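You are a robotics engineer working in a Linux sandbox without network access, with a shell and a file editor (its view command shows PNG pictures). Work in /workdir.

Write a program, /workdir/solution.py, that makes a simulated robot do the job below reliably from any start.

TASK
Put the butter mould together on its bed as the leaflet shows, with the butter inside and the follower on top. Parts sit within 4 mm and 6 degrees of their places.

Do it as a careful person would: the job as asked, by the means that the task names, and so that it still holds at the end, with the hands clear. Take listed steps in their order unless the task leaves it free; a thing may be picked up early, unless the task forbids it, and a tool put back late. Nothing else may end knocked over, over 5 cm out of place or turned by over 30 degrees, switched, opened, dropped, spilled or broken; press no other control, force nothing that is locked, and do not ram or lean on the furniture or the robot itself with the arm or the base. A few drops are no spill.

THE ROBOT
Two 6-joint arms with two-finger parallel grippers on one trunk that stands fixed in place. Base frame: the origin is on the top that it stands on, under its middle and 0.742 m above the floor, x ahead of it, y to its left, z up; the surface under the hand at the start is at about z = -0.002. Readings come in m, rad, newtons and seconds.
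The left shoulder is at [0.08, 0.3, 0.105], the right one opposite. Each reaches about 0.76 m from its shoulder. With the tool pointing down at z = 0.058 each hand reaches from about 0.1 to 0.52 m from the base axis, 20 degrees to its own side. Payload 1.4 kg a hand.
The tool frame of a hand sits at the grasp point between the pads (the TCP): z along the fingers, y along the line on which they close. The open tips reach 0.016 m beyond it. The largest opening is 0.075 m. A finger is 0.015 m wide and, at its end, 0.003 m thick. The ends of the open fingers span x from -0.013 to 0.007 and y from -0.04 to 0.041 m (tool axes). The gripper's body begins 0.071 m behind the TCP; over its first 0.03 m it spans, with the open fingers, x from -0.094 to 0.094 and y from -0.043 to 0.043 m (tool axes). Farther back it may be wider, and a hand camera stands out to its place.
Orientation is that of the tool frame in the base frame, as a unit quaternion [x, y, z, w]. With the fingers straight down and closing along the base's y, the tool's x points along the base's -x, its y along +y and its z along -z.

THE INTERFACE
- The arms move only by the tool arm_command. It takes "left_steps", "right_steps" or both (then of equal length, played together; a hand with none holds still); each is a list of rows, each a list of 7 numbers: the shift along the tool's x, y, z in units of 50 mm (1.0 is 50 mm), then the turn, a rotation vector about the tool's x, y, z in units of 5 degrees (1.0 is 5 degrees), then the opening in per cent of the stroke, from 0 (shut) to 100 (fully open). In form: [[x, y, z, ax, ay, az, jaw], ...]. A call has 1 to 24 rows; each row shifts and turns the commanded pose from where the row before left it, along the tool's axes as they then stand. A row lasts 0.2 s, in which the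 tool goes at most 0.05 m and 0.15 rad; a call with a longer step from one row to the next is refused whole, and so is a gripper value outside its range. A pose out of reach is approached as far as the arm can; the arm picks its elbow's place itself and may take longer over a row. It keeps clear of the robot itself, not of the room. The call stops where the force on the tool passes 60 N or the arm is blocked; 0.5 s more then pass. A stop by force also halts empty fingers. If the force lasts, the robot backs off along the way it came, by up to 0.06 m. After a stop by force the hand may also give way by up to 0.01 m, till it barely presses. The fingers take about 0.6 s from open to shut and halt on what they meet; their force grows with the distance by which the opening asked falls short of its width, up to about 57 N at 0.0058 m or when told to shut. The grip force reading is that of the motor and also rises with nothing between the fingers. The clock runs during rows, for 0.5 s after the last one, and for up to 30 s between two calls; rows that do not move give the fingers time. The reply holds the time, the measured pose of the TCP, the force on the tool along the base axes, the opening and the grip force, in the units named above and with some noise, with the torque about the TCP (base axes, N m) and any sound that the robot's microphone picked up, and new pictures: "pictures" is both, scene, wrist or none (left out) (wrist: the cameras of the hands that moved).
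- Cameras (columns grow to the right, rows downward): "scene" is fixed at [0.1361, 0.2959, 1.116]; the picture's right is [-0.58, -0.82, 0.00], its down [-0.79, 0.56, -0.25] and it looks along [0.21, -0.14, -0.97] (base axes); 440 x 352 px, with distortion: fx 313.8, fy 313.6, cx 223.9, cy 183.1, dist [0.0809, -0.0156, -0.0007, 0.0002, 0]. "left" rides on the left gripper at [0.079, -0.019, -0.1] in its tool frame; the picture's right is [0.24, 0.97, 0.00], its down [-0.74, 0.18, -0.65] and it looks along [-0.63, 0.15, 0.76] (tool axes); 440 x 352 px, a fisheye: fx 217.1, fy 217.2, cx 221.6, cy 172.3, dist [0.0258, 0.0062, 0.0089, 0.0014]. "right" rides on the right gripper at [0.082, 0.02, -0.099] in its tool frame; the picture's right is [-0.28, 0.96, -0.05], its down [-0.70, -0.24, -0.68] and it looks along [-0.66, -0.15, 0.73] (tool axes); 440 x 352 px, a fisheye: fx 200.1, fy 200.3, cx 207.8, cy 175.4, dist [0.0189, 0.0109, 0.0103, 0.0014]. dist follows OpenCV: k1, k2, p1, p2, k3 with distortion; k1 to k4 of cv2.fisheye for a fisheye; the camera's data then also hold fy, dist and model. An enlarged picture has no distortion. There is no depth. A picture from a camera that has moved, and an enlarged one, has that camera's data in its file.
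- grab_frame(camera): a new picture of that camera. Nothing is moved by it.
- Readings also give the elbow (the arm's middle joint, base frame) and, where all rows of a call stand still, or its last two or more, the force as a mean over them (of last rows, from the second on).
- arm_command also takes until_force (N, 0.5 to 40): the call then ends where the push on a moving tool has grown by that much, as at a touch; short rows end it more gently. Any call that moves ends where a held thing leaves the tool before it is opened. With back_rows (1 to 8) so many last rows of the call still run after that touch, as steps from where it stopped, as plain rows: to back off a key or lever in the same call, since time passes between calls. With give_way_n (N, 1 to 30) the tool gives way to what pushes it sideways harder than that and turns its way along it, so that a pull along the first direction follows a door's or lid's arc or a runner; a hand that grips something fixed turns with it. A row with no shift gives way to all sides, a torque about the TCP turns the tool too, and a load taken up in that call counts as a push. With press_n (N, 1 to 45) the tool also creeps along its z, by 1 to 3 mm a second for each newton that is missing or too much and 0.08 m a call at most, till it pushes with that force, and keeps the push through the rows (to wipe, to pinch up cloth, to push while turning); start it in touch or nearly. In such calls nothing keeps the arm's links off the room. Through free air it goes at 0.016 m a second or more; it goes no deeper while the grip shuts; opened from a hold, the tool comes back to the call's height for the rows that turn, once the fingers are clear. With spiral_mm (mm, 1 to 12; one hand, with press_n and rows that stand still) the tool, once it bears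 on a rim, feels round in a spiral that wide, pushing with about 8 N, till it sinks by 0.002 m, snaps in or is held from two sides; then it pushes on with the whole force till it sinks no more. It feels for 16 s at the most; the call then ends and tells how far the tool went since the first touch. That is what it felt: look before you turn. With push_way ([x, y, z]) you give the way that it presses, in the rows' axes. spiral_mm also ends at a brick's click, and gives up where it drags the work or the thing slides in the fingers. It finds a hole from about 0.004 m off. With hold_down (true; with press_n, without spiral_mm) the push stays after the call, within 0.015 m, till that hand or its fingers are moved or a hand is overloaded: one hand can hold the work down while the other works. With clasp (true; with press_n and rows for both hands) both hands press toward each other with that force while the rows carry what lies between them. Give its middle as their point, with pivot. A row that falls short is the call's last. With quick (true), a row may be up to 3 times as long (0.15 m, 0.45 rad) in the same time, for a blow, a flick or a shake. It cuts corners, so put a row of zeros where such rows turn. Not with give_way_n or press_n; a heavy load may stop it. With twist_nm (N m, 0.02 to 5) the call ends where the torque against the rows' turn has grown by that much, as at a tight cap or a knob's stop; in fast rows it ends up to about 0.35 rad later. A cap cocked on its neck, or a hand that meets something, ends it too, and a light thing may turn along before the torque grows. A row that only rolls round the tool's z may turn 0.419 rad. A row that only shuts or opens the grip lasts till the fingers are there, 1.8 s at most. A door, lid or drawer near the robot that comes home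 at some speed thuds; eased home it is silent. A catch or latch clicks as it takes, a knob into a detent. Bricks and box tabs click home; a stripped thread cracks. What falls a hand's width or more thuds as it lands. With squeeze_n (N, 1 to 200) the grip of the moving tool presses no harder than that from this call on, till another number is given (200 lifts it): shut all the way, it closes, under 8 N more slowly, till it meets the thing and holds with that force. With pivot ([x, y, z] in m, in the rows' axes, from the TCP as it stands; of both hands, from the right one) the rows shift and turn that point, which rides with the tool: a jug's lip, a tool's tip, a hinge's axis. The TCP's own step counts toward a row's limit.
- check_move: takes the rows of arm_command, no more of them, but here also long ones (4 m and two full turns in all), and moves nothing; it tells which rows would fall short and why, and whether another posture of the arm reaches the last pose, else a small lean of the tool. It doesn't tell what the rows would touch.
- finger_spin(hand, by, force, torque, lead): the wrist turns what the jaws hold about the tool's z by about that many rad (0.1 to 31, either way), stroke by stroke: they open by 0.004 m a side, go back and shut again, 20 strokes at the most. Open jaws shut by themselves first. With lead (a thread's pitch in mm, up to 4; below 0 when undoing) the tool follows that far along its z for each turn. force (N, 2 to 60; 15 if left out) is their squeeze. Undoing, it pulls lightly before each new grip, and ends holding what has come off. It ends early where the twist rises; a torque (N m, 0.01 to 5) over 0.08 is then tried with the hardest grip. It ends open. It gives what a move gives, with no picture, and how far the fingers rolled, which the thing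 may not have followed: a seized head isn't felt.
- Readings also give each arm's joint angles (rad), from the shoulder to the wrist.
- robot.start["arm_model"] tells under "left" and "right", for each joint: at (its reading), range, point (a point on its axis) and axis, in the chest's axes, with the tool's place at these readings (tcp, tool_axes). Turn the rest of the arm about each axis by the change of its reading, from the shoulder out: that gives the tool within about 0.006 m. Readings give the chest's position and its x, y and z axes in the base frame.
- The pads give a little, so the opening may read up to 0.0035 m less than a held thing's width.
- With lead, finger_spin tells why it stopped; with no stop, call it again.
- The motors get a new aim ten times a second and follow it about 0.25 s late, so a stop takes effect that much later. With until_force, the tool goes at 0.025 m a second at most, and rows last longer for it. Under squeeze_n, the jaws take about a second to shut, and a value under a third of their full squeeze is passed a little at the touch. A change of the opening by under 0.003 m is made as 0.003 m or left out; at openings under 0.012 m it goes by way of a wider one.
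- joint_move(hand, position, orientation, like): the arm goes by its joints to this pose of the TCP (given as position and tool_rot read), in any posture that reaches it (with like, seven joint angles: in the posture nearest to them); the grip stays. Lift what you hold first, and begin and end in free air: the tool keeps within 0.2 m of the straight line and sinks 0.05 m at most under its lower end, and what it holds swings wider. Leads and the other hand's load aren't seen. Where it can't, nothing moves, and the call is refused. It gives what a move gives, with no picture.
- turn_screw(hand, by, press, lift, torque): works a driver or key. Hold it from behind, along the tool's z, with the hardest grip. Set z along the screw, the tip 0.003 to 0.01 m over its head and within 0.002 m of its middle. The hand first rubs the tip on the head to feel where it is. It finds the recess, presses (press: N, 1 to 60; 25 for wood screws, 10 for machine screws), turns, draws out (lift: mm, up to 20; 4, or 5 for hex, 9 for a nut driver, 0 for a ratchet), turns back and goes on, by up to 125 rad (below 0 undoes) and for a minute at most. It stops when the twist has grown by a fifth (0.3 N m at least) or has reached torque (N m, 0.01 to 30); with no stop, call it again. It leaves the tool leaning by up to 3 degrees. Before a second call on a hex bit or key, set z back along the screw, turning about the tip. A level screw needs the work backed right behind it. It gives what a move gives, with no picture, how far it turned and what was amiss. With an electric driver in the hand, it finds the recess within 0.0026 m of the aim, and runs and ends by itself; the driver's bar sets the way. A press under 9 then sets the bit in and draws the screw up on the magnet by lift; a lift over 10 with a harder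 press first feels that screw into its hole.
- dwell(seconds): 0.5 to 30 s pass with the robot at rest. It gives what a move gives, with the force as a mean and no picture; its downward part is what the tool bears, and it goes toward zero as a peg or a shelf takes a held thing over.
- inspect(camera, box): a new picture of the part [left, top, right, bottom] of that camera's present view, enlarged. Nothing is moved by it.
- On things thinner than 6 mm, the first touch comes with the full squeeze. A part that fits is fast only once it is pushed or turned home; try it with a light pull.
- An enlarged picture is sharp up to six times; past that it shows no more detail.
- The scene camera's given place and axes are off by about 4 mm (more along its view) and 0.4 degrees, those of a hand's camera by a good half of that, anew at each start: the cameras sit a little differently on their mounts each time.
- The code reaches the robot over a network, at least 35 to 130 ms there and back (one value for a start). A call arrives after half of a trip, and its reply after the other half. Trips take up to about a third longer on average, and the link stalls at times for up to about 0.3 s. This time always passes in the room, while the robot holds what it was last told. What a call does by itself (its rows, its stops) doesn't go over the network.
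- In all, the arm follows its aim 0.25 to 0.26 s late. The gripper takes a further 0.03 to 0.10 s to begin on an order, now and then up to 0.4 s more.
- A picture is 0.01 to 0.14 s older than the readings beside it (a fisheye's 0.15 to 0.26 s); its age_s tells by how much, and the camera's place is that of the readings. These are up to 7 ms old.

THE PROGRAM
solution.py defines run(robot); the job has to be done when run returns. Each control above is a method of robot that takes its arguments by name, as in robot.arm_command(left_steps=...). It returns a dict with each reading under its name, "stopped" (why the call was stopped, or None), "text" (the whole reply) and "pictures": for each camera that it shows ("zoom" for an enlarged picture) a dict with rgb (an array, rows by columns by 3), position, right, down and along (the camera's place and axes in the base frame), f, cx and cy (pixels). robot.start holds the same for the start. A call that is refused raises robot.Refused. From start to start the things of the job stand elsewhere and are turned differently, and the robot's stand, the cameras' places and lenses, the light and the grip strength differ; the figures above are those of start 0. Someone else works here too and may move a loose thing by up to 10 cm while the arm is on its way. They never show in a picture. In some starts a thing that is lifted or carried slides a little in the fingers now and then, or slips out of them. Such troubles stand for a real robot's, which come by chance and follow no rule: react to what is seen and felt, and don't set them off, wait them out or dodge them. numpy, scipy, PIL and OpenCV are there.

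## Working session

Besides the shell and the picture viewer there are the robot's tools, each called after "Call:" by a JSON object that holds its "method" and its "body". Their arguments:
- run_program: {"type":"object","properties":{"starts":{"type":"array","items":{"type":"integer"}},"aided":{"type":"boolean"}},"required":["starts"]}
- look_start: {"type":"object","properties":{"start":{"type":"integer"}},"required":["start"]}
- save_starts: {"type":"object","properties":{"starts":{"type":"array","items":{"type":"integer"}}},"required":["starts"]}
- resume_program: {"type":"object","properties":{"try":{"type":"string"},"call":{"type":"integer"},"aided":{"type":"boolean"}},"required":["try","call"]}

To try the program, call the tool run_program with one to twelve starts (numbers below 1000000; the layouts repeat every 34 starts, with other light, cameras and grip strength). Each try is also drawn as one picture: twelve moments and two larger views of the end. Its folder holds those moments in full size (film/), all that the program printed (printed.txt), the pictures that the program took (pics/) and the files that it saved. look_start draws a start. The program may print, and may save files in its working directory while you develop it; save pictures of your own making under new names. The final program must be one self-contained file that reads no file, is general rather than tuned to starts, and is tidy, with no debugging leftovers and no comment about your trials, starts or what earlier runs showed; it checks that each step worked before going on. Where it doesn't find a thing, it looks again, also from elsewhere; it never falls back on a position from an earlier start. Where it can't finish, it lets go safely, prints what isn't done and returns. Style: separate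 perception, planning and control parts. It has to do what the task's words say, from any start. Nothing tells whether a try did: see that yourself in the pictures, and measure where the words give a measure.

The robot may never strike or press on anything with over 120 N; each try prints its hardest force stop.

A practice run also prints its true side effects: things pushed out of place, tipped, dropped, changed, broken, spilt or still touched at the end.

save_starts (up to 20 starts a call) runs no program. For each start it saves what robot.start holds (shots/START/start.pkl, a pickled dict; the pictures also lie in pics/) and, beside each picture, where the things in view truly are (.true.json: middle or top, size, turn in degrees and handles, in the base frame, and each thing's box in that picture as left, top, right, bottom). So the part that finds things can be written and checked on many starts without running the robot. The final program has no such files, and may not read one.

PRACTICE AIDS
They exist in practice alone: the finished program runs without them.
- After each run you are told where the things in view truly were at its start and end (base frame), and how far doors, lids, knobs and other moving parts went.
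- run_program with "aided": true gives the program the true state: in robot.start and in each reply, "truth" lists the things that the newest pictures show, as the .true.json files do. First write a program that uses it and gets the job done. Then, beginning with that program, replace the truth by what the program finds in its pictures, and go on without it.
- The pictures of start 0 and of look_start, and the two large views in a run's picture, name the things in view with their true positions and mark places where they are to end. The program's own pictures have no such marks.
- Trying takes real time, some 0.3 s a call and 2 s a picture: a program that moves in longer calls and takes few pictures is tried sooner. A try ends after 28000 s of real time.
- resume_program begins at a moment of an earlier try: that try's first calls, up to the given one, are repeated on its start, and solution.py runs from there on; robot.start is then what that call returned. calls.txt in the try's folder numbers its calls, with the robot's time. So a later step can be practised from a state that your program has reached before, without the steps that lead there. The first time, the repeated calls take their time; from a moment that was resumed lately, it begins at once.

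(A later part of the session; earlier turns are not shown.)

```bash
cd /workdir && cat src/h_route.py
```

```text
APPROACH = 0.05         # from how far back along the fingers a hand comes in
FINGER_GAP = 0.004      # the least room between an open finger and the part
PAD = shift(0.001, 0, -0.008)


def grips(kit, kind, figure, need=0):
    """Ways to hold a part: tool poses in its frame, the widths between the pads, and costs.

    Each fan of grips is given by the middle of the pads, the closing axis, the width along that, the usual
    direction of the fingers, the degrees that they may swing either way about the axis, and a cost.
    A need of 1 adds awkward grips for parts that lie far off or hemmed in, and 2 those for overturned parts.
    """
    x, y, z = np.eye(3)
    knob = [np.array([np.sin(a), np.cos(a), 0]) for a in np.arange(6) * np.pi / 6]
    fans = {
        "side": [((along, 0, 44), y, 16, -z, 70, abs(along) / 80) for along in (0, -25, 25)],
        "end": [((along, 0, 41), y, 12, -z, 60, abs(along) / 60) for along in (0, -8, 8)],
        "bar": [((-1, 0, 12), y, 26, -z, 60, 0), ((-5, 0, 14), y, 26, -z, 60, 0.2), ((36, 0, 10), y, 18, -z, 50, 0.8),
                ((0, 0, 23), x, 24, -z, 70, 0.8), ((0, -8, 22), x, 24, -z, 45, 1.3), ((0, 8, 22), x, 24, -z, 45, 1.3)],
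        "pin": [((0, 0, 0), y, 18, -z, 120, 0)],
        "butter": [((0, 0, height), y, 53, -z, 40, cost) for height, cost in ((36, 0), (40, 0.1), (43, 0.4))],
        "follower": [((0, 0, 45), axis, 30, -z, 60, 0) for axis in knob],
        "block": [((along, 0, 0), axis, width, -x, 130, along / 50)
                  for along in (0, 20) for axis, width in ((y, 44), (z, 32))],
    }[kind] + (need > 0) * {
        "side": [((along, 0, 48), y, 16, -z, 70, 1.5) for along in (-55, 55)],
        "end": [((along, 0, 43), y, 12, -z, 70, 1) for along in (-18, 18)],
        "bar": [((along, 0, 10), y, 18, -z, 60, 1.2) for along in (60, 85)],
        "pin": [((0, 0, -22), z, 60, x, 0, 2), ((0, 0, -24), y, 7, x, 40, 2), ((0, 0, -41), y, 7, x, 50, 2.5)],
        "butter": [((along, 0, 28), y, 53, -z, 70, 0.8 + along / 10) for along in (0, 10, 20)],
        "follower": [((0, 0, 45), axis, 30, -z, 120, 1) for axis in knob],
    }.get(kind, []) + (need > 1) * {
        "side": [((along, 0, 33), z, 66, y, 170, (along / 45) ** 2) for along in (0, -30, 30, -72, 72)]
                + [((along, 0, 20), y, 16, z, 60, abs(along) / 40) for along in (0, -55, 55)]
                + [((sign * 85, 0, 33), y, 16, -sign * x, 80, 3) for sign in (-1, 1)],
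        "end": [((along, 0, 29), z, 58, y, 170, 0) for along in (0, 12, 24)]
               + [((22, 0, 29), y, 12, -x, 60, 0), ((0, 0, 12), x, 68.4, y, 60, 1)],
        "bar": [((along, 0, 6), axis, width, usual, 170, 0) for along in (40, 70, 100)
                for axis, width, usual in ((y, 18, z), (z, 12, y))]
               + [((0, 0, 11), y, 26, z, 120, 0), ((0, 0, 12), z, 24, y, 170, 0)],
        "pin": [((0, 0, -38), y, 7, x + z, 50, 0)],
        "butter": [((along, 0, 23), axis, width, -x, 130, along / 10)
                   for along in (0, 20) for axis, width in ((y, 53), (z, 46))],
        "follower": [((along, 0, 7), y, 55.8, z, 170, along / 40) for along in (0, 30)]
                    + [((36, 0, 9), z, 18, -x, 120, 1)],
    }.get(kind, [])
    if need and kind in ("side", "end", "butter"):       # a shallow pinch, askew to the faces, reaches farthest
        width, top = np.ptp(kit.shapes[kind].blocks[0, 1:], axis=1) / kit.mm
        for skew in np.array([-19, -10, 10, 19] + [-27, 27] * (kind == "side")) * DEG:
            depth, tilted = 12 if kind == "butter" else 9, turn(x=skew)[:3, :3]
            middle = (top - depth - width / 2 * np.tan(abs(skew))) * z + 8 * tilted[:, 2]
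            cost = (1.5 + 18 * skew ** 2) * (3 if kind == "butter" else 1)
            fans.append((middle, tilted[:, 1], width / np.cos(skew) + depth * np.sin(abs(skew)),
                         -tilted[:, 2], 40, cost))
    if need and kind == "pin":      # fingers that shut askew on the shaft swing it round
        for skew in np.array([-45, -30, 30, 45]) * DEG:
            fans.append(((0, 0, -39), turn(x=skew)[:3, 1], 7 / np.cos(skew) + 8 * np.tan(abs(skew)), x, 40,
                         3.5 + 4 * skew ** 2))
    found = []
    for middle, axis, width, usual, swing, cost in fans:
        balls = figure.hand_balls(width * kit.mm + 0.014)
        for degrees, flip in itertools.product(range(-swing, swing + 1, 5 if kind == "pin" else 10), (1, -1)):
            along, closing = apply(turn(*axis * degrees * DEG), unit(usual)), flip * axis
            grip = pose(np.column_stack([np.cross(closing, along), closing, along]), np.multiply(middle, kit.mm)) @ PAD
            grip = grip @ shift(z=-0.002 if kind == "pin" else -0.003 * (axis is z))
            gaps = gaps_to(kit.shapes[kind].blocks, apply(grip, balls[:, :3])) - balls[:, 3]
            twin = flip < 0 and kind == "pin" and not usual[0]
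            if (not twin and width * kit.mm < WIDEST - 0.003
                    and (gaps > np.where(balls[:, 2] < -0.07, 0.004, -0.004)).all()):
                found.append((grip, width * kit.mm, cost))
    return found


def pokes(part, point, way, figure):
    """Ways to push a part with shut fingers near a point of it, in the form that grips() gives."""
    balls, found, level = figure.hand_balls(0.0), [], pose(part.local[:3, :3].T, point)
    for tilt, side, roll in itertools.product((0, 15, 30, 45, 58), range(0, 360, 30), range(0, 360, 45)):
        tool = (level @ turn(z=side * DEG) @ turn(y=np.pi - tilt * DEG)
                @ turn(z=(roll - side) * DEG) @ shift(-0.002, 0, -0.013))
        for back in np.arange(0, 0.012, 0.0005) if tilt or not side else ():
            poke = shift(*(-back * way)) @ tool
            gaps = gaps_to(part.shape.blocks, apply(poke, balls[:, :3])) - balls[:, 3]
            if gaps.min() > 0:
                found += [(poke, 0.0, 100 * back)] * bool(balls[gaps < 0.004, 2].min(initial=0) > -0.03)
                break
    return found


class Spot:
    """A place for a part. The track leads from a pose in free air to the one at which it is let go."""

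    def __init__(self, track, cost=0.0):
        self.track, self.cost = np.array(track), cost


def from_above(where, cost=0.0):
    return Spot([shift(z=0.04) @ where, shift(z=0.008) @ where, where], cost)


def corner_first(kit, half, depth, short, inset, dip, press, roll, pitch, sx, sy):
    """Into a tight recess: one corner dips in, finds the recess's corner, and the part is righted."""
    corner, dipped = kit.at(sx * half[0], sy * half[1]), depth - dip
    steps = [(-inset, -3.2, depth + 18, 1, 1), (-inset, -3.2, depth + 4, 1, 1),
             (-inset, -3.2, dipped, 1, 1), (2, -3.2, dipped, 1, 1),
             (2, -2, depth - 2.3, 1, 0), (0.5, press, depth - 2.6, 1, 0), (0, press, depth - 5.5, 0.8, 0),
             (0, press / 2, depth - 7, 0, 0), (0, 0.4, short, 0, 0)]
    return [corner @ kit.at(sx * x, sy * y, z) @ turn(-sy * roll * a * DEG, sx * pitch * b * DEG) @ inverse(corner)
            for x, y, z, a, b in steps]


def threading(kit, out, slope, swerve):
    """A bar so many mm out of its seat. To spare room behind, it comes in aslant, as far as the mortise lets it."""
    share, play = (np.interp(out, (62, 92, 107, 120, 130), row)
                   for row in ((0, 0.4, 0.6, 1, 1.7), (0, 4.5, 13, 25, 34)))
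    mouth, slant = kit.at(17, 0, 7), turn(y=min(slope, play) * DEG, z=np.clip(swerve * share, -play, play) * DEG)
    return mouth @ slant @ inverse(mouth) @ kit.at(-out, 0, 1.2)


def ways_in(kit, kind, seat, start=130):
    """The spots by which a part can go into its seat; a bar may start fewer mm out, if it is part way in."""
    if kind in ("side", "end", "follower"):
        sizes = dict(side=((105, 8), 8, 0, 4.5, 3.6, 3, 14, 2.2), end=((34.2, 6), 58, 1, 3, 2.3, 2, 14, 4),
                     follower=((50.4, 27.9), 12, 2, 3, 2.3, 1.5, 4, 2.5))[kind]
        ways = [(corner_first(kit, *sizes, sx, sy), 0.3 * (kind == "side" and sy > 0))
                for sx in (-1, 1) for sy in (-1, 1)]
    elif kind == "bar":
        angles = [(0, 0)] + [(5, 0), (3, -9), (3, 9), (2, -25), (2, 25), (5, -25), (5, 25)] * (start > 80)
        ways = [([threading(kit, min(out, start), slope, swerve) for out in (130, 120, 107, 92, max(short, 48), short)],
                 cost + slope / 8 + np.sqrt(abs(swerve)) / 2)
                for short, cost in ((0, 0), (16, 0.8), (30, 1.0), (62, 5)) if short < max(start - 23, 1)
                for slope, swerve in angles]
    elif kind == "pin":
        mouth = kit.at(z=-14)
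        ways = [([mouth @ turn(x=-1.5 * DEG * (out > 0)) @ inverse(mouth) @ kit.at(z=out)
                  for out in (64, 49, 34, short)], cost)
                for short, cost in ((0, 0), (10, 0.3), (20, 0.7), (28, 1.2))]
    else:
        ways = [([kit.at(z=out) for out in (76, 63, 50, short)], (short - 20) / 15) for short in (20, 24, 28, 32, 36)]
    return [Spot(seat @ np.array(track), cost) for track, cost in ways]


class Leg:
    """One carry or push: the arm, its grip in the part's frame, the width of that, and where the part goes.

    If the other hand is to take the part there, in the air, the relay is the leg of that hand.
    """

    def __init__(self, part, limb, grip, width, spot, cost, relay=None):
        self.part, self.limb, self.grip, self.width = part, limb, grip, width
        self.spot, self.cost, self.relay = spot, cost, relay

    def postures(self, track):
        tools = track[[0, -1, -1]] @ self.grip
        tools[-1] = tools[-1] @ shift(z=-APPROACH)
        return list(self.limb.kin.solve(tools))


class Router:
    """Finds the best way to bring a part to one of some spots, setting it down on the way if need be."""

    LEG_COST, UNCHECKED = 2.5, 0.25

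    def __init__(self, scene, part, ways, whim=0):
        """A whim above zero shuffles the costs, so that a route that has failed is not taken again."""
        self.scene, self.part, self.limbs = scene, part, list(scene.cameras.limbs.values())
        self.random, self.whim = np.random.default_rng(whim), min(whim, 3) / 2
        self.rooms = [Room(scene, limb, part) for limb in self.limbs]
        self.loose = [body for body in self.rooms[0].bodies
                      if body is not scene.bed and Mould(scene).entered(body)[0] is None]
        self.holder = next((limb for limb in self.limbs if limb.held is part), None)
        if self.holder:
            ways.append((inverse(part.local), self.holder.stance.opening, np.inf))
        self.grips, self.widths, self.grip_costs = (np.array(column) for column in zip(*ways))
        self.grip_costs = self.grip_costs + self.whim * self.random.random(len(ways))
        self.turns = scene.kit.symmetries(part.kind) if self.widths.any() else np.eye(4)[None]

    def costs(self, track, exact):
        """For each arm, like turn of the part and grip, the cost of leading the part along the track."""
        tools = track[:, None, None] @ self.turns[:, None] @ self.grips
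        out = np.full((2,) + tools.shape[1:3], np.inf)
        usable = np.nonzero(tools[-1, :, :, 2, 2] < -0.3)
        tools = np.concatenate([tools[:, usable[0], usable[1]], tools[-1:, usable[0], usable[1]] @ shift(z=-APPROACH)])
        for room, costs in zip(self.rooms, out):
            q = room.limb.kin.solve(tools)
            margin = room.margin(q).min(0)
            cost = 1.5 * shortfall(margin, 0.25) + 0.7 * np.arccos(np.minimum(-tools[-1, :, 2, 2], 1)) ** 2
            cost += sum(1.5 * np.exp(-(norm(q - posture).min(0) / 0.3) ** 2) for posture in room.limb.setbacks)
            cost[(margin < (0.0 if self.holder else 0.04)) | (np.ptp(q, axis=0).max(1, initial=0) > 1.3)] = np.inf
            for width in np.unique(self.widths) if exact else ():
                some = np.flatnonzero(np.isfinite(cost) & (self.widths[usable[1]] == width))
                if len(some):
                    cost[some] += self.crowding(room, q[:, some], width)
            costs[usable] = cost
        return out

    @staticmethod
    def crowding(room, q, width):
        shut = room.clearance(q[:-2:1 + (len(q) > 7)].reshape(-1, 6), width)[0].reshape(-1, q.shape[1])
        gap, out = (values.reshape(2, -1)
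                    for values in room.clearance(q[-2:].reshape(-1, 6), min(width + 2 * FINGER_GAP, WIDEST)))
        close, loose = np.minimum(shut.min(0), gap[0]), np.minimum(shut[0], gap[1])
        cost = 3 * shortfall(close, 0.007) + 1.5 * shortfall(loose, 0.016) + out.max(0)
        return np.where((close > -0.005) & (loose > 0), cost, np.inf)

    def pick_ups(self, source):
        """The costs of coming to hold the part; source is the track out of where it lies."""
        if not self.holder:
            return self.costs(source, True) + self.grip_costs + self.canting(source[-1])
        costs = np.full((2, len(self.turns), len(self.grips)), np.inf)
        costs[self.limbs.index(self.holder), 0, -1] = 0
        return costs

    def canting(self, where):
        """A cost for fingers so canted that the lower one meets the table before it is past a pin's middle."""
        if self.part.kind != "pin" or not self.widths.all():
            return 0
        return 0.5 * (where @ self.turns[:, None] @ self.grips)[..., 2, 1] ** 4 / self.widths

    def best(self, source, goals, direct=True):
        """The first leg of the cheapest route, or None."""
        first = self.pick_ups(source)
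        if not goals or np.isinf(first).all():
            return None
        leg = self.search(first, goals, [])
        if not direct and (not leg or leg.cost > first.min() + self.LEG_COST + 1):
            rest = self.scene.kit.rests(self.part.kind)[0]
            leg = self.search(first, goals, rest_spots(self.scene, self.part, rest, self.random)) or leg
        return leg

    def search(self, first, goals, rests):
        """Checks the spots of the cheapest route for room, again and again; unchecked spots grow dearer meanwhile."""
        spots = [Spot(spot.track, spot.cost + self.whim * self.random.random()) for spot in goals + rests]
        checked = {}
        table = np.array([self.costs(spot.track, False).min(1).ravel() + spot.cost for spot in spots])
        table[len(goals):] += self.UNCHECKED
        for count in range(150):
            table[[i not in checked for i in range(len(spots))]] += count / 700
            route, cost = self.cheapest(first.min(1).ravel(), table, len(goals))
            if not np.isfinite(cost):
                return None
            if all(i in checked for _, i in route):
                (arm, grip), i = divmod(route[0][0], len(self.grips)), route[0][1]
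                taken, put = (self.turns[costs[arm, :, grip].argmin()] for costs in (first, checked[i]))
                spot = Spot(spots[i].track @ put @ inverse(taken))
                debug("route", self.part.kind, cost, len(spots), len(checked), [(*divmod(g, len(self.grips)), i) for g, i in route])
                return Leg(self.part, self.limbs[arm], taken @ self.grips[grip], self.widths[grip], spot, cost)
< truncated lines 249-303 >
...len(takes), len(balls), -1),
                                                        balls[:, 3], mine[:, 3])
        return costs

    def meeting_places(self):
        """Poses of the part between the arms, with costs: it is best held low, free and not over the bed."""
        random, points, bodies = self.giver.random, dots(self.part.shape), self.giver.rooms[0].bodies
        for rotation in Rotation.random(500, random).as_matrix():
            middle = random.uniform((0.2, -0.14, 0.08), (0.46, 0.14, 0.2))
            where = pose(rotation, middle) @ shift(*-self.part.shape.centre)
            gap = min(gaps_between(bodies, apply(where, points)).min(), apply(where, points)[:, 2].min())
            if gap > 0.04:
                beside = gaps_between([self.scene.bed], middle[None] * (1, 1, 0))[0]
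                yield where, 8 * middle[2] + 1.5 * shortfall(beside, 0.08)

    def best(self, source):
        first = self.giver.pick_ups(source)
        picks = first.min(1)
        some = np.argsort(picks.min(0))[:min(40, np.isfinite(picks.min(0)).sum())]
        pairs, options, legs = np.array([self.pair_costs(grip) for grip in some]), [], []
        for where, cost in self.meeting_places() if len(some) else ():
            gives = (self.giver.costs(where[None], False)[:, 0] + picks)[:, some]
            takes = (self.taker.costs(where[None], False) + self.take_costs)[::-1].reshape(2, 1, -1)
            totals = gives[:, :, None] + pairs + takes + cost
            options.append((totals.min(), where, *np.unravel_index(totals.argmin(), totals.shape)))
        for cost, where, arm, grip, take in sorted(options, key=lambda option: option[0])[:30]:
            grip, rooms = some[grip], self.giver.rooms[::1 - 2 * arm]
            holds = (self.giver.grips[grip], self.giver.widths[grip]), (self.takes[take], self.widths[take])
            postures = [room.limb.kin.solve(where @ tool)[None] for room, (tool, _) in zip(rooms, holds)]
            (mine, radii), (theirs, others) = (room.balls(q, width)
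                                               for room, q, (_, width) in zip(rooms, postures, holds))
            cost += self.crowding(cdist(mine[0], theirs[0]), radii, others) + self.COST
            cost += sum(10 * shortfall(gap[0], 0.03) + out[0]
                        for gap, out in (room.clearance(q, WIDEST) for room, q in zip(rooms, postures)))
            taken = self.giver.turns[first[arm, :, grip].argmin()]
            spot, leg = Spot([where @ inverse(taken)] * 2), None
            for room, (tool, width) in zip(rooms[::-1], holds[::-1]):
                leg = Leg(self.part, room.limb, taken @ tool, width, spot, cost, leg)
            legs += [leg] * bool(np.isfinite(cost))
        return min(legs, key=lambda leg: leg.cost, default=None)


def slants(kit, kind, tools):
    """For tool poses in a part's frame, how far from straight down they point when the part rests as usual."""
    ups = (kit.rests(kind)[0] @ kit.symmetries(kind))[:, 2, :3]
    return np.arccos(np.clip(-tools[..., :3, 2] @ ups.T, -1, 1).max(-1))


def rest_spots(scene, part, rest, random):
    """Free places on the table, in many headings, for a part that rests in the given way."""
    room, spots = Room(scene, scene.cameras.limbs["left"], part), []
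    cells = scene.cells[::3, ::3].reshape(-1, 2)
    cells = cells[(room.outside(cells) < -0.02) & (cells[:, 0] > 0.12)]
    cells = random.permutation(np.pad(cells, ((0, 0), (0, 1)), constant_values=scene.level))
    cells = cells[(gaps_between(room.bodies, cells) > 0.015) & scene.is_bare(cells)]
    for degrees in range(0, 360, 15) if len(cells) else ():
        turned = turn(z=degrees * DEG) @ rest
        points = cells[:, None] + apply(turned, dots(part.shape))
        gap = gaps_between(room.bodies, points.reshape(-1, 3)).reshape(len(cells), -1).min(1)
        free = np.flatnonzero((gap > 0.012) & (scene.is_bare(points).mean(1) > 0.9)
                              & (room.outside(points).max(1) < 0.02))
        spots += [from_above(shift(*cells[i]) @ turned, shortfall(gap[i], 0.04)) for i in np.roll(free, degrees)[:24]]
    return spots


class Mould:
    """Tells how far the parts, as they were last seen, are in their seats."""

    def __init__(self, scene):
        self.scene = scene

    def seats(self, kind):
        return [self.scene.bed.local @ seat for seat in self.scene.kit.seats().get(kind, [])]

    def offset(self, part, seat):
        """The shift of a part's middle from its seat, in the seat's axes, and the angle between them."""
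        turns = inverse(seat) @ part.world @ self.scene.kit.symmetries(part.kind)
        away = apply(inverse(seat), part.centre) - part.shape.centre
        away[2] = max(away[2], away[2] / 4)      # a part can only seem to lie below its seat
        return away, lean(turns[0]) if part.kind == "pin" else norm(rotvec(turns)).min()

    def sits(self, part):
        play = (0.35, 0.35, 1) if part.kind == "butter" else 1
        askew = 1.4 * DEG if self.stands_free(part) else 5 * DEG
        offsets = (self.offset(part, seat) for seat in self.seats(part.kind))
        return part.parent is None and any(norm(away * play) < 3.2 * MM and angle < askew for away, angle in offsets)

    def stands_free(self, part):
        """Tells whether a part is a side that nothing has been built onto yet."""
        return part.kind == "side" and all(self.entered(end)[0] is None for end in self.scene.of_kind("end"))

    def align(self, part, seat, out=0.0):
        """Takes a part to be straight in its seat, or straight above it."""
        options = shift(z=out) @ seat @ self.scene.kit.symmetries(part.kind)
        part.local = min(options, key=lambda where: norm(twist_between(where, part.local)))

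    def straighten(self):
        """Little shows of ends and pins that are deep in their seats, but these leave them no way to be askew."""
        for part in self.scene.of_kind("end") + self.scene.of_kind("pin"):
            seat, out = self.entered(part)
            if part.parent is None and seat is not None and out < 12 * MM:
                self.align(part, seat, out)

    def entered(self, part):
        """The seat that a part is some way into and how far it is still out, or None and None."""
        kit = self.scene.kit
        for seat in self.seats(part.kind):
            (*aside, out), angle = self.offset(part, seat)
            if part.kind == "bar":
                mouth = kit.at(17, 0, 6)
                (out, *aside), angle = (inverse(part.world @ mouth) @ seat @ mouth)[:3, 3], angle / 2.5
            depth = dict(side=8, bar=123, pin=42, follower=12).get(part.kind, 56) * kit.mm
            if angle < 16 * DEG and -5 * MM < out < depth and norm(np.array(aside)) < (12 if part.parent else 9) * MM:
                return seat, out
        return None, None

    def litters(self, part):
        """Tells whether a part lies loose on the bed."""
        return (self.entered(part)[0] is None
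                and gaps_between([self.scene.bed], apply(part.world, dots(part.shape)) * (1, 1, 0)).min() < -0.003)

    def free_seats(self, part):
        """The seats for a part that no other has entered."""
        taken = [self.entered(other)[0] for other in self.scene.of_kind(part.kind) if other is not part]
        return [seat for seat in self.seats(part.kind) if not any(np.array_equal(seat, other) for other in taken)]

    def ways_in(self, part):
        kit, (seat, out) = self.scene.kit, self.entered(part)
        if part.kind == "bar" and seat is not None:
            return ways_in(kit, "bar", seat, float(out / kit.mm) + 8)
        return [spot for seat in self.free_seats(part) for spot in ways_in(kit, part.kind, seat)]

    def way_out(self, part):
        """The track by which a part comes free of where it is; a bar that is part way in stays there."""
        if part.kind == "pin" and abs(part.world[2, 2]) < 0.95:
            part.local = part.local @ turn(z=wrap(24 * np.arctan2(part.world[2, 1], part.world[2, 0])) / 24)
        seat, out = self.entered(part)
        if seat is None:
            return np.array([shift(z=0.035) @ part.world, part.world])
        rise = 0 if part.kind == "bar" else self.ways_in(part)[0].track[0, 2, 3] - seat[2, 3] - out
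        return np.array([shift(z=rise) @ part.world, part.world])

    def undone(self):
        return [kind for kind in self.scene.kit.seats()
                if sum(map(self.sits, self.scene.of_kind(kind))) < len(self.seats(kind))]


class Planner:
    """Chooses the next carry or push."""

    DEAR = 8.0      # a route that costs more is worth improving by other means

    def __init__(self, scene):
        self.scene, self.mould, self.whim = scene, Mould(scene), 0
        self.figure = scene.cameras.limbs["left"].figure

    def carry(self, part, goals, direct=False):
        """The first leg toward one of the goals; awkward means are weighed only where the plain ones do badly."""
        source, leg = self.mould.way_out(part), None
        for need in (0, 1):
            if not leg or leg.cost > self.DEAR - 1:
                router = Router(self.scene, part, grips(self.scene.kit, part.kind, self.figure, need), self.whim)
                leg = self.cheapest([leg, router.best(source, goals, direct)])
        if not direct and (not leg or leg.cost > self.DEAR + 3) and self.overturned(part):
            leg = self.cheapest([leg, Relay(self.scene, part, self.figure, self.whim).best(source)])
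        return leg

    def overturned(self, part):
        """Tells whether a part lies, or is held, so that it cannot well be set down in the usual way."""
        down, limit = (np.eye(4), 60 * DEG) if part.parent else (turn(x=np.pi), 35 * DEG)
        return bool(slants(self.scene.kit, part.kind, inverse(part.local) @ down) > limit)

    @staticmethod
    def cheapest(legs):
        return min(filter(None, legs), key=lambda leg: leg.cost, default=None)

    def push(self, part, point, way, track):
        """A leg that pushes a part, at one of its points and along one of its axes, through the poses of a track."""
        track = np.array([part.local @ shift(*(-0.008 * way))] * 2 + list(track))
        ways = pokes(part, point, way, self.figure)
        return Router(self.scene, part, ways, self.whim).best(track[:2], [Spot(track)]) if ways else None

    def push_home(self, part):
        seat, out = self.mould.entered(part)
        way = np.array([1.0, 0, 0]) if part.kind == "bar" else -UP * np.sign(part.local[2, 2])
        block = min(part.shape.blocks, key=lambda block: (way @ block).min())
        reach = out + (0 if part.kind in ("butter", "follower") else 2.5 * MM)
        track = [shift(*(seat[:3, 0] if part.kind == "bar" else -UP) * reach * share) @ part.local
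                 for share in (0.5, 1)]
        return self.push(part, block.mean(1) - way * np.ptp(block, axis=1) / 2, way, track)

    def free_spots(self, part, away_from=(), rest=None):
        """Places on the table for a thing, by default the same way up as it is now."""
        if rest is None:
            rest = pose(part.world[:3, :3])
            rest = shift(*-apply(rest, part.shape.centre)[:2], -apply(rest, part.shape.corners)[:, 2].min()) @ rest
        spots = rest_spots(self.scene, part, rest, np.random.default_rng(self.whim))
        for spot, place in itertools.product(spots, away_from):
            spot.cost += 40 * shortfall(norm(spot.track[-1, :2, 3] - place[:2]), 0.2)
        return spots

    def clearing(self, part, goals, cost):
        """A loose thing that is much in the way of a part's route, and spots for it; or None."""
        scene, mould = self.scene, self.mould
        places = [part.centre] + [apply(seat, (-0.09, 0, 0)) for seat in mould.seats("bar") if "bar" in mould.undone()]
        loose = [body for body in scene.bodies
                 if body.kind in scene.LOOSE and body is not part and mould.entered(body)[0] is None]
        near = np.array([part.centre] + [goal.track[0, :3, 3] for goal in goals])
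        for other in sorted(loose, key=lambda body: gaps_between([body], near).min())[:3]:
            scene.bodies.remove(other)
            leg = self.carry(part, goals) if gaps_between([other], near).min() < 0.13 else None
            scene.bodies.append(other)
            if leg and leg.cost + 4 < cost:
                spots = self.free_spots(other, places)
                first = self.carry(other, spots, True)
                if first and first.cost + leg.cost + 4 * (1 + (other.kind == "block")) < cost:
                    return first, spots
        return None

    def shove(self, part, cost):
        """A push along the table after which, or after one more like it, a part is much easier to pick up; or None."""
        holds = grips(self.scene.kit, part.kind, self.figure, 1 + self.overturned(part))
        router, found = Router(self.scene, part, holds), []
        room, points = router.rooms[0], dots(part.shape, 0.012)

        def pick_up(where):
            return router.pick_ups(np.array([shift(z=0.035) @ where, where])).min()

        def crowded(track):
            swept = np.concatenate([apply(where, points) for where in track])
            return np.sum(np.maximum(0.002 - gaps_between(room.bodies, swept), 0))

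        worst = min(pick_up(part.local), cost) - 3
        radii = norm((apply(part.local, points) - part.centre)[:, :2])
        inertia = (1.5 if part.kind == "butter" else 0.7) * (radii ** 2).mean()
        ways = [way for way in np.vstack([np.eye(3), -np.eye(3)]) if abs(part.local[2, :3] @ way) < 0.5 and worst > 0]
        for block, way, aside, length in itertools.product(part.shape.blocks, ways, (0, -0.38, 0.38), (0.02, 0.045)):
            point = block.mean(1) + (aside * np.cross(part.local[2, :3], way) - way / 2) * np.ptp(block, axis=1)
            lever, force = apply(part.local, point) - part.centre, unit(part.local[:3, :3] @ way * (1, 1, 0))
            spin = np.cross(lever, force)[2] / inertia + 1e-3
            hub = shift(*(part.centre + np.cross(UP, force) / spin))
            angle = length * spin / (1 + inertia * spin ** 2)
            track = [hub @ turn(z=angle * share) @ inverse(hub) @ part.local for share in (0.25, 0.5, 0.75, 1)]
            if abs(angle) < 0.8 and crowded(track) < 2 * crowded([part.local]) + 0.002:
                after = pick_up(track[-1])
                if min(after, worst) > 2 * self.DEAR:
                    after = min(after, pick_up(track[-1] @ inverse(part.local) @ track[-1]) + self.DEAR)
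                found += [(after + abs(angle), point, way, track)] * bool(after < worst)
        best = None
        for after, point, way, track in sorted(found, key=lambda option: option[0]):
            bound = best.cost if best else worst + 2
            leg = after < bound and self.push(part, point, way, track)
            if leg and leg.cost + after < bound:
                best, leg.cost = leg, leg.cost + after
        return best
```

```bash
cd /workdir && cat src/g_room.py src/i_control.py
```

```text
# ======================================================================================
# Planning
# ======================================================================================

WIDEST = 0.075


def shortfall(value, wanted):
    return (np.maximum(wanted - value, 0) / wanted) ** 2


class Room:
    """What one arm has to keep off: table, things, the robot itself, and what lies beyond the work."""

    HEED = 0.04
    BERTHS = dict(robot=0.003, leaflet=-0.015)

    def __init__(self, scene, limb, part=None, neighbour=None):
        self.limb, self.level = limb, scene.level
        self.bodies = [body for body in scene.bodies + scene.cameras.stand if body is not part]
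        self.neighbour = neighbour
        self.shunned = scene.cameras.stand[:3] + scene.of_kind("leaflet")
        work = np.concatenate([apply(body.world, body.shape.corners) for body in scene.bodies if body.kind != "leaflet"]
                              + [[other.kin.foot + (x, 0, 0) for x in (-0.05, 0.08)]
                                 for other in scene.cameras.limbs.values()])
        self.fence = ConvexHull(work[:, :2]).equations
        self.back = scene.bed.local[:3, 1], (work @ scene.bed.local[:3, 1]).max()
        swings = [np.arctan2(*(body.centre - limb.kin.foot)[1::-1]) for body in [scene.bed] + scene.marks()]
        self.swings = max(min(*swings, 0) - 0.3, -1.7), min(max(*swings, 0) + 0.3, 1.7)
        read = np.array([(swings[0], 0.3, 1.7, 1.0, 0, 0), (swings[0], 0.95, 0.65, 1.1, 0, 0)])    # folded, stretched
        true = limb.kin.solve(np.array([nudged(tool, limb.calibration.error(tool, limb.load)[0])
                                        for tool in limb.kin.forward(read)]))
        self.offsets, self.slacks, self.local_offsets = read - true, self.slack(true), {}

    @staticmethod
    def slack(q):
        """How strongly the joint angles answer to a shift of the wrist."""
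        return 1 / np.maximum(q[..., 2:3] - Kinematics.FORE_BEND, 0.15)

    def balls(self, q, opening, cargo=None):
        """Centres and radii of the balls that cover arm, hand and the points of a cargo, for many postures."""
        hand = self.limb.figure.hand_balls(opening)
        if cargo is not None:
            hand = np.vstack([hand, np.pad(cargo, ((0, 0), (0, 1)))])
        tools = self.limb.kin.forward(q)
        centres, radii = self.limb.figure.arm_balls(q)
        carried = hand[:, :3] @ tools[:, :3, :3].transpose(0, 2, 1) + tools[:, None, :3, 3]
        return np.float32(np.concatenate([centres, carried], 1)), np.float32(np.append(radii, hand[:, 3]))

    def outside(self, points):
        return (points[..., :2] @ self.fence[:, :2].T + self.fence[:, 2]).max(-1)

    def clearance(self, q, opening, cargo=None):
        """For each posture the narrowest gap, and a cost for nearing stand or leaflet, or for leaving the work."""
        centres, radii = self.balls(q, opening, cargo)
        big = np.flatnonzero(radii > 0.013)
        hand = np.append(big[big >= 10], np.arange(10, len(radii), 6))
        own = (norm(centres[:, hand, None] - centres[:, None, :6]) - radii[hand, None] - radii[:6]).min((1, 2))
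        heights = centres[..., 2] - radii - self.level
        gaps = np.minimum(np.minimum(heights, 1.8 * heights) + 0.004, self.HEED)
        distances = gaps_between(self.shunned, centres[:, hand].reshape(-1, 3)).reshape(len(q), -1)
        cramped = shortfall(distances - radii[hand], 0.03).max(1)
        for body in self.bodies:
            blocks = body.shape.blocks
            bounds = apply(body.world, list(itertools.product(*zip(blocks[..., 0].min(0), blocks[..., 1].max(0)))))
            berth, near = self.BERTHS.get(body.kind, 0), np.arange(len(radii)) > 0
            for axis in range(3):
                reach = np.ptp(bounds[:, axis]) / 2 + radii + berth + gaps
                near = near & (np.abs(centres[..., axis] - bounds[:, axis].mean()) < reach)
            found = gaps_to(blocks, np.float32(apply(inverse(body.world), centres[near])))
            gaps[near] = np.minimum(gaps[near], found - np.broadcast_to(radii, near.shape)[near] - berth)
        gap, near = np.minimum(gaps.min(1), own + 0.01), cramped > 0
        if near.any():      # the robot itself refuses postures that by their readings come close to its stand
            read, sizes = self.balls(q[near] + [self.offset(posture) for posture in q[near]], opening)
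            apart = gaps_between(self.shunned[:3], read.reshape(-1, 3)).reshape(len(read), -1) - sizes
            gap[near] = np.minimum(gap[near], apart[:, 10:].min(1) - 0.012)
        if self.neighbour:
            mine = np.append(np.arange(1, 10), hand)
            apart = cdist(centres[:, mine].reshape(-1, 3), self.neighbour[0]) - self.neighbour[1]
            gap = np.minimum(gap, (apart.min(1).reshape(len(q), -1) - radii[mine]).min(1) - 0.015)
        return gap, self.trespass(centres[:, big], radii[big]) + 3 * cramped

    def trespass(self, centres, radii):
        """For each set of balls, a cost for going low outside the work or far behind it, where things may stand."""
        out = np.minimum(self.outside(centres) + radii - 0.08, 0.27 + radii - centres[..., 2])
        out = np.maximum(out, 2 * (centres @ self.back[0] + radii - self.back[1] - 0.11))
        return (np.maximum(out.max(1), 0) / 0.05) ** 2

    def reading(self, q):
        """Roughly what the joints read in true postures."""
        share = np.minimum((self.slack(q) - self.slacks[0]) / (self.slacks[1] - self.slacks[0]), 2.5)
        return q + self.offsets[0] + share * (self.offsets[1] - self.offsets[0])

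    def offset(self, posture):
        """From a true posture to its readings, more exactly; like postures share it."""
        cell, kin = tuple(np.round(3 * posture)), self.limb.kin
        if cell not in self.local_offsets:
            tool = kin.forward(posture)
            error = self.limb.calibration.error(tool, self.limb.load)[0]
            self.local_offsets[cell] = wrap(kin.solve(tool) - kin.solve(nudged(tool, error)))
        return self.local_offsets[cell]

    def margin(self, q):
        """The angle left before a joint's limit, or before the wrist or the elbow goes slack."""
        q = self.reading(q)
        return np.minimum(self.limb.kin.margin(q), np.minimum(1.4 - np.abs(q[..., 4]), (q[..., 2] - 0.4) / 3))

    def bulk(self, q, opening, cargo=None):
        """The room that this arm takes in the given postures, for its neighbour to keep off."""
        centres, radii = self.balls(np.array(q), opening, cargo)
        some = (radii > 0.013) | (np.arange(len(radii)) % 5 == 0)
        return centres[:, some].reshape(-1, 3), np.tile(np.maximum(radii[some], 0.015), len(q))

    def path(self, goal, seed=0):
        """Postures along a short and free way to the goal, bred from bent versions of the straight one."""
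        start, opening, cargo = self.limb.posture, self.limb.stance.opening, self.limb.cargo
        random = np.random.default_rng(seed)
        levers = np.array([0.35, 0.35, 0.3, 0.22, 0.17, 0.08])
        heed, lowness = (self.HEED, 0) if cargo is None else (0.028, 30)      # a part is carried low

        def postures(bends, count):
            share = (1 - np.cos(np.linspace(0, np.pi, count)))[:, None] / 2
            bulge = 4 * share * (1 - share)
            weights = bulge * np.hstack([(1 - share) ** 3 * 2.5, bulge, share ** 3 * 2.5])
            return start + share * (goal - start) + weights @ bends

        def judge(bends, count):
            q = postures(bends, count)
            gap, out = (values.reshape(len(q), -1) for values in self.clearance(q.reshape(-1, 6), opening, cargo))
            steps = norm(np.gradient(q, axis=1) * levers)
            ease = np.minimum(gap[:, [0, -1]].min(1, keepdims=True) - 0.002, 0.004)
            faults = (np.maximum(ease - gap, 0)
                      + 0.2 * np.maximum(min(self.margin(q[0, [0, -1]]).min() - 0.01, 0.03) - self.margin(q), 0))
            height = np.maximum(self.limb.kin.forward(q)[..., 2, 3] - 0.07, 0)
            efforts = steps * (1 + 25 * shortfall(gap, heed) + 3 * out + lowness * height)
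            return (efforts + 100 * faults).sum(1), faults.any(1)

        count = int(np.clip(norm((goal - start) * levers) / 0.018, 10, 32))
        lifts = [(0, 0, 0), (0, -0.06, 0), (0.25, 0.25, 0.25), (0.4, 0.4, 0.4)]
        lifts += [np.multiply(form, lift) for form in ((1, 0, 1), (1, 0.5, 1), (1, -0.3, 0), (0, -0.3, 1))
                  for lift in (0.05, 0.1, 0.2)]
        bends = np.array([np.outer(lift, (0, -1, -0.6, 0.6, 0, 0)) for lift in lifts])
        costs = judge(bends, count)[0]
        for width in (0.15, 0.15, 0.1, 0.1, 0.06, 0.06, 0.03) + (0.5, 0.3, 0.2, 0.1, 0.05) * 4:
            best = np.argsort(costs)[:4]
            fresh = (np.repeat(bends[best], 6, 0)
                     + random.normal(size=(24, 3, 6)) * random.random((24, 1, 1)) * width * 0.35 / levers)
            bends, costs = np.vstack([bends[best], fresh]), np.append(costs[best], judge(fresh, count)[0])
            if width <= 0.05 and not judge(bends[[costs.argmin()]], 3 * count)[1][0]:
                return postures(bends[costs.argmin()], 60)
        raise Trouble("no free way for the %s arm" % self.limb.hand)

    def lookout(self, points, weights, near, keep_off=None, other_eye=None, inertia=0.15):
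        """A free posture from which the hand's camera sees much of the points, and how well it sees each."""
        limb, random = self.limb, np.random.default_rng(len(self.limb.calibration.lessons))
        low, high = (self.swings[0], -0.5, 0.9, -0.2, -1.1, -1.9), (self.swings[1], 1.0, 2.4, 1.45, 1.1, 1.9)
        q = np.vstack([limb.posture, random.uniform(low, high, (6000, 6))])
        tools = limb.kin.forward(q)
        cameras = tools @ limb.figure.mount

        def sights(some):
            local = (points - some[:, None, :3, 3]) @ some[:, :3, :3]
            aim, far, above = unit(local), norm(local), some[:, None, 2, 3] - points[:, 2]
            seen = (aim[..., 2] > 0.7) & (aim[..., 1] < -0.02) & (aim[..., 1] > -0.62)
            return np.float32(seen * np.minimum(near / far, 1) ** 1.5 * np.clip(above / far / 0.6, 0, 1))

        quality = in_batches(sights, 200, cameras)
        worth = quality @ weights / weights.sum() - 0.02 * norm(q - q[0]) - 30 * (np.abs(tools[:, 2, 3] - 0.31) > 0.17)
        worth[0] += inertia or -1
        blocked = keep_off or self.neighbour
        rough = np.concatenate([limb.kin.chain(q)[0][:, 1:], tools[:, None, :3, 3], cameras[:, None, :3, 3]], 1)
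        apart = in_batches(lambda some: (cdist(some, blocked[0]) - blocked[1]).min(1), 1000, rough.reshape(-1, 3))
        worth -= 20 * shortfall(apart.reshape(len(q), -1).min(1), 0.1) + self.trespass(rough, 0.03)
        best = np.argsort(-worth)[:250]
        neighbour, self.neighbour = self.neighbour, blocked
        gap, out = self.clearance(q[best], WIDEST)
        self.neighbour = neighbour
        worth[best] -= 20 * shortfall(gap, 0.035) + out
        best = best[np.argsort(-worth[best])[:16]]
        for i in best:
            eye = cameras[i, :3, 3]
            hidden = shaded(eye, points, *blocked) | (cast(self.bodies, eye, points - eye)[0] > 1.02)
            worth[i] -= (quality[i] * hidden) @ weights / weights.sum()
            quality[i] *= ~hidden
            if other_eye is not None:
                worth[i] -= 0.7 * shaded(other_eye, points, *self.bulk(q[[i]], WIDEST)) @ weights / weights.sum()
        choice = best[worth[best].argmax()]
        debug("lookout", limb.hand, choice, worth[choice], q[choice])
        return q[choice], quality[choice]


def shaded(eye, points, centres, radii):
    """Tells for each point whether one of the balls lies between it and the eye."""
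    along = np.clip(unit(points - eye) @ (centres - eye).T, 0, norm(points - eye)[:, None] - 0.03)
    return (norm(unit(points - eye)[:, None] * along[..., None] - (centres - eye)) < radii).any(1)


# ======================================================================================
# Control
# ======================================================================================

def strides(start, goal, length, angle):
    """Poses that lead evenly to the goal, in steps of at most this length and angle."""
    step = twist_between(start, goal)
    count = int(max(norm(step[:3]) / length, norm(step[3:]) / angle)) + 1
    return [blend(start, goal, k / count) for k in range(1, count)] + [goal]


class Arm:
    """Moves one arm. The soft joints stop short of their aim, so the aim is set ahead by a lead."""

    ROW_UNITS = np.array([0.05] * 3 + [5 * DEG] * 3)
    MOST_LEAD = np.array([6 * MM, 6 * MM, 8 * MM] + [1.5 * DEG] * 3)
    STIFFNESS = np.array([80, 80, 80, 10, 10, 10])      # N m for a radian, of each joint
    FRICTION = np.array([0.2, 0.42, 0.33, 0.22, 0.25, 0.21]) * DEG      # how far short of its aim a joint stops
    JAW_STIFFNESS = 6.5 / MM
    PAD_GIVE = (0, 2.8, 4.6, 8.7, 20), np.array([0, 1.4, 2.1, 3.1, 4]) * MM     # on butter, under so many newtons

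    def __init__(self, robot, limb, limbs):
        self.robot, self.limb, self.limbs = robot, limb, limbs
        self.aim, self.jaw = limb.stance.read, 100.0
        self.rebase()

    def braced(self, q):
        """The aims with which the joints bear the held part in these postures."""
        if not self.limb.held:
            return q
        heights = self.limb.kin.forward(q[..., None, :] + 1e-4 * np.eye(7, 6))[..., 2, :] @ self.limb.held.local[:, 3]
        return q + 9.81 * self.limb.load * (heights[..., :6] - heights[..., 6:]) / 1e-4 / self.STIFFNESS

    def rebase(self):
        """Counts from where the tool has come to rest."""
        self.target, self.lead = self.limb.stance.read, np.zeros(6)

    def aim_for(self, q, coming_from):
        """The aim with which the free arm comes to rest in a posture."""
        return self.limb.kin.forward(self.braced(q) + self.FRICTION * np.tanh((q - coming_from) / (0.15 * DEG)))

    def settle(self, before):
        """Makes good the drift of the robot's own record of the aim, after a free move from the given aim."""
        self.rebase()
        likely = self.aim_for(*self.limb.kin.solve(np.array([self.target, self.target @ inverse(self.aim) @ before])))
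        self.aim = blend(self.aim, likely, np.clip(size_of(twist_between(self.aim, likely)) / (5 * MM), 0.5, 1))

    def play(self, aims, **options):
        kin = self.limb.kin
        aims = [aim if aim is self.aim else kin.forward(kin.confine(kin.solve(aim))) for aim in aims]
        aims = [aim for a, b in zip([self.aim] + aims, aims) for aim in strides(a, b, 0.048, 0.148)]
        for first in range(0, len(aims), 24):
            some = np.array([self.aim, *aims[first:first + 24]])
            steps = twist_between(some[:-1], some[1:]).round(9) / self.ROW_UNITS
            self.send([[*map(float, step), self.jaw] for step in steps], some[-1], **options)

    def send(self, rows, aim, **options):
        """Has the robot run rows that end at the given aim."""
        try:
            reply = self.robot.arm_command(**{self.limb.hand + "_steps": rows}, **options)
        except self.robot.Refused as refusal:
            self.rebase()
            raise Trouble(str(refusal))
        for limb in self.limbs.values():
            limb.update(reply)
        fault = reply["stopped"] or "out of reach" in reply["text"] and "a pose was out of reach"
        self.aim = self.limb.reading(reply) if fault else aim
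        if reply["stopped"] or size_of(twist_between(self.aim, aim)) > 12 * MM:
            self.rebase()
            raise Trouble(fault)

    def sweep(self, postures, pace=1.0):
        """Runs through joint readings, with a soft start and end."""
        kin = self.limb.kin
        poses = kin.forward(kin.confine(self.braced(postures)))
        poses[0] = self.aim
        steps = twist_between(poses[:-1], poses[1:])
        clock = np.append(0, np.cumsum(np.maximum(norm(steps[:, :3]) / 0.04, norm(steps[:, 3:]) / 0.14) + 1e-9)) / pace
        count = int(clock[-1]) + 3
        speeds = np.minimum(np.minimum(np.arange(count) + 1, count - np.arange(count)), 3)
        places = np.interp(np.cumsum(speeds) / speeds.sum() * clock[-1], clock, np.arange(len(poses))) - 1e-9
        aims = [blend(poses[int(at)], poses[int(at) + 1], at % 1) for at in places]
        self.play(aims + aims[-1:])
        debug("swept", self.limb.hand, len(aims), md(twist_between(self.aim, self.limb.stance.read)))
        self.settle(aims[-3])

    def visit(self, postures):
        """Goes straight from one joint reading to the next."""
        stops = [self.limb.kin.solve(self.limb.stance.read)] + postures
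        self.sweep(np.concatenate([np.linspace(a, b, 30) for a, b in zip(stops, stops[1:])]))

    def travel(self, path, pace=1.0):
        """Follows a planned path of true postures."""
        limb, kin = self.limb, self.limb.kin
        knots = np.linspace(0, len(path) - 1, 7).astype(int)
        offsets = (kin.solve(np.array([limb.stance.read, *map(limb.reading_for, kin.forward(path[knots[1:]]))]))
                   - path[knots])
        self.sweep(path + np.transpose([np.interp(np.arange(len(path)), knots, column) for column in offsets.T]), pace)

    def miss(self):
        """From the reading to the target, along and about the world's axes."""
        read = self.limb.stance.read
        return np.append(self.target[:3, 3] - read[:3, 3], rotvec(self.target @ inverse(read)))

    def steer(self, target, tries, within, speed=0.008):
        self.target, miss = target, np.zeros(6)
        for _ in range(tries):
            plain = self.aim_for(*self.limb.kin.solve(np.array([target, self.limb.stance.read])))
            aim = pose(turn(*self.lead[3:])[:3, :3] @ plain[:3, :3], plain[:3, 3] + self.lead[:3])
            self.play(strides(self.aim, aim, speed, 8 * speed) + [aim])
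            before, miss = miss, self.miss()
            gain = 0.35 if before[:3] @ miss[:3] < 0 else np.clip(size_of(miss) / (3.5 * MM), 0.35, 1)
            self.lead = np.clip(self.lead + gain * miss, -self.MOST_LEAD, self.MOST_LEAD)
            debug("steer", md(miss), md(self.lead))
            if size_of(miss) < within:
                break

    def glide(self, tool, within=np.inf):
        """Goes straight to a true pose through free air."""
        self.steer(self.limb.reading_for(tool), 5, within, 0.012)
        debug("glide", md(self.miss()), md(self.lead), REC.last[self.limb.hand + "_wrist_force"])
        if norm(self.miss()[:3]) > within + 7 * MM:
            raise Trouble("the %s hand is held up" % self.limb.hand)

    def ease(self, tool, insist=True):
        """Leads the tool to a true pose through light touches; False where something stops it."""
        start, goal = self.target, self.limb.reading_for(tool)
        way = goal[:3, 3] - start[:3, 3]
        count = int(norm(way) / 0.008) + 1
        for k in range(1, count + 1):
            self.steer(blend(start, goal, k / count), 3 if k == count else 1, 1.0 * MM, 0.005)
            debug("ease", k, count, md(self.miss()), md(self.lead), REC.last[self.limb.hand + "_wrist_force"])
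            if norm(self.miss()[:3]) > 5.5 * MM and not (insist and self.wiggle()):
                return False
        return True

    def wiggle(self):
        """Rocks the tool while it goes on pushing; True if that has freed it."""
        way, aim = unit(self.miss()[:3]), self.aim
        rocks = []
        for k in range(14):
            size = np.sin(np.pi * (k + 1) / 14)
            aside, about = (np.sin(k * rate + np.arange(3) * 2.1) * size for rate in (1.1, 0.75))
            rocks.append(shift(*np.cross(way, aside) * 6 * MM) @ aim @ turn(*about * 1.5 * DEG))
        self.play(rocks)
        debug("wiggle", md(self.miss()), REC.last[self.limb.hand + "_wrist_force"])
        return norm(self.miss()[:3]) < 4 * MM

    def relax(self):
        """Takes the push off whatever the tool touches."""
        self.lead = np.zeros(6)
        self.steer(self.limb.stance.read, 1, np.inf)

    def open(self, width, **options):
        jaw = float(np.clip(100 * width / WIDEST, 0, 100))
        if abs(jaw - self.jaw) > 1:
            self.jaw = jaw
            self.play([self.aim], **options)

    def shut(self, squeeze):
        self.jaw = 0.0
        self.play([self.aim] * 3, squeeze_n=squeeze)
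        self.await_fingers()

    def pinch(self, width, force):
        """Grips butter of at most this width with up to this force.

        Told to shut, the jaws would go in steps of 3 mm, which is too coarse. So they touch it ever deeper, from
        an open start each time, and are told to shut only to keep their grip. As they overdo any closing that
        is still due when they touch, each order is the widest that still takes them to the goal, and is at once
        followed by a wider one, too near to be carried out.
        """
        span, wanted = width + 6 * MM, 3.3
        for _ in range(10):
            start, depth = self.notch(span), np.interp(wanted, *self.PAD_GIVE) + wanted / self.JAW_STIFFNESS
            goal = start - np.floor((start - width + depth) / MM) * MM
            opening, felt = self.feel(goal + np.array([0.44, 1.45, 1.45]) * MM, 4)
            debug("pinch", width / MM, (width - goal) / MM, opening / MM, felt)
            width, wanted = opening + np.interp(felt, *self.PAD_GIVE), force
            if felt > force - 1.5:
                break
            with contextlib.suppress(Trouble):
                self.relax()
        self.shut(float(max(felt - 2.3, 1)))

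    def notch(self, width):
        """Opens the jaws to about this width, and finds their setting more finely than it can be read.

        They travel in whole millimetres, so each order for a half shows on which side of a guess they stand.
        """
        setting = self.feel([width] * 2, 2)[0]
        for step, doubt in ((3.5, 0.16), (-3.5, 0.08), (3.5, 0.04), (-3.5, 0.02)):
            setting += step * MM
            setting += np.sign(self.feel([setting] * 2, 1)[0] - setting) * (0.5 - doubt) * MM
        return setting

    def feel(self, widths, readings):
        """Sends the jaws to some openings in turn; gives the opening that they reach and their force."""
        jaws = [float(min(100 * width / WIDEST, 100)) for width in widths]
        self.jaw = jaws[-1]
        with contextlib.suppress(Trouble):      # the robot may take a faint touch for a slip
            self.send([[0.0] * 6 + [jaw] for jaw in jaws], self.aim, squeeze_n=200)
        replies = [self.robot.dwell(seconds=0.5) for _ in range(readings)]
        return np.mean([[reply[self.limb.hand + name] for name in ("_grip_width", "_finger_force")]
                        for reply in replies], axis=0)

    def await_fingers(self):
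        for _ in range(8):
            before = self.limb.stance.opening
            self.play([self.aim])
            if before - self.limb.stance.opening < MM:
                break
        debug("shut", self.limb.stance.opening / MM, REC.last[self.limb.hand + "_finger_force"])
```

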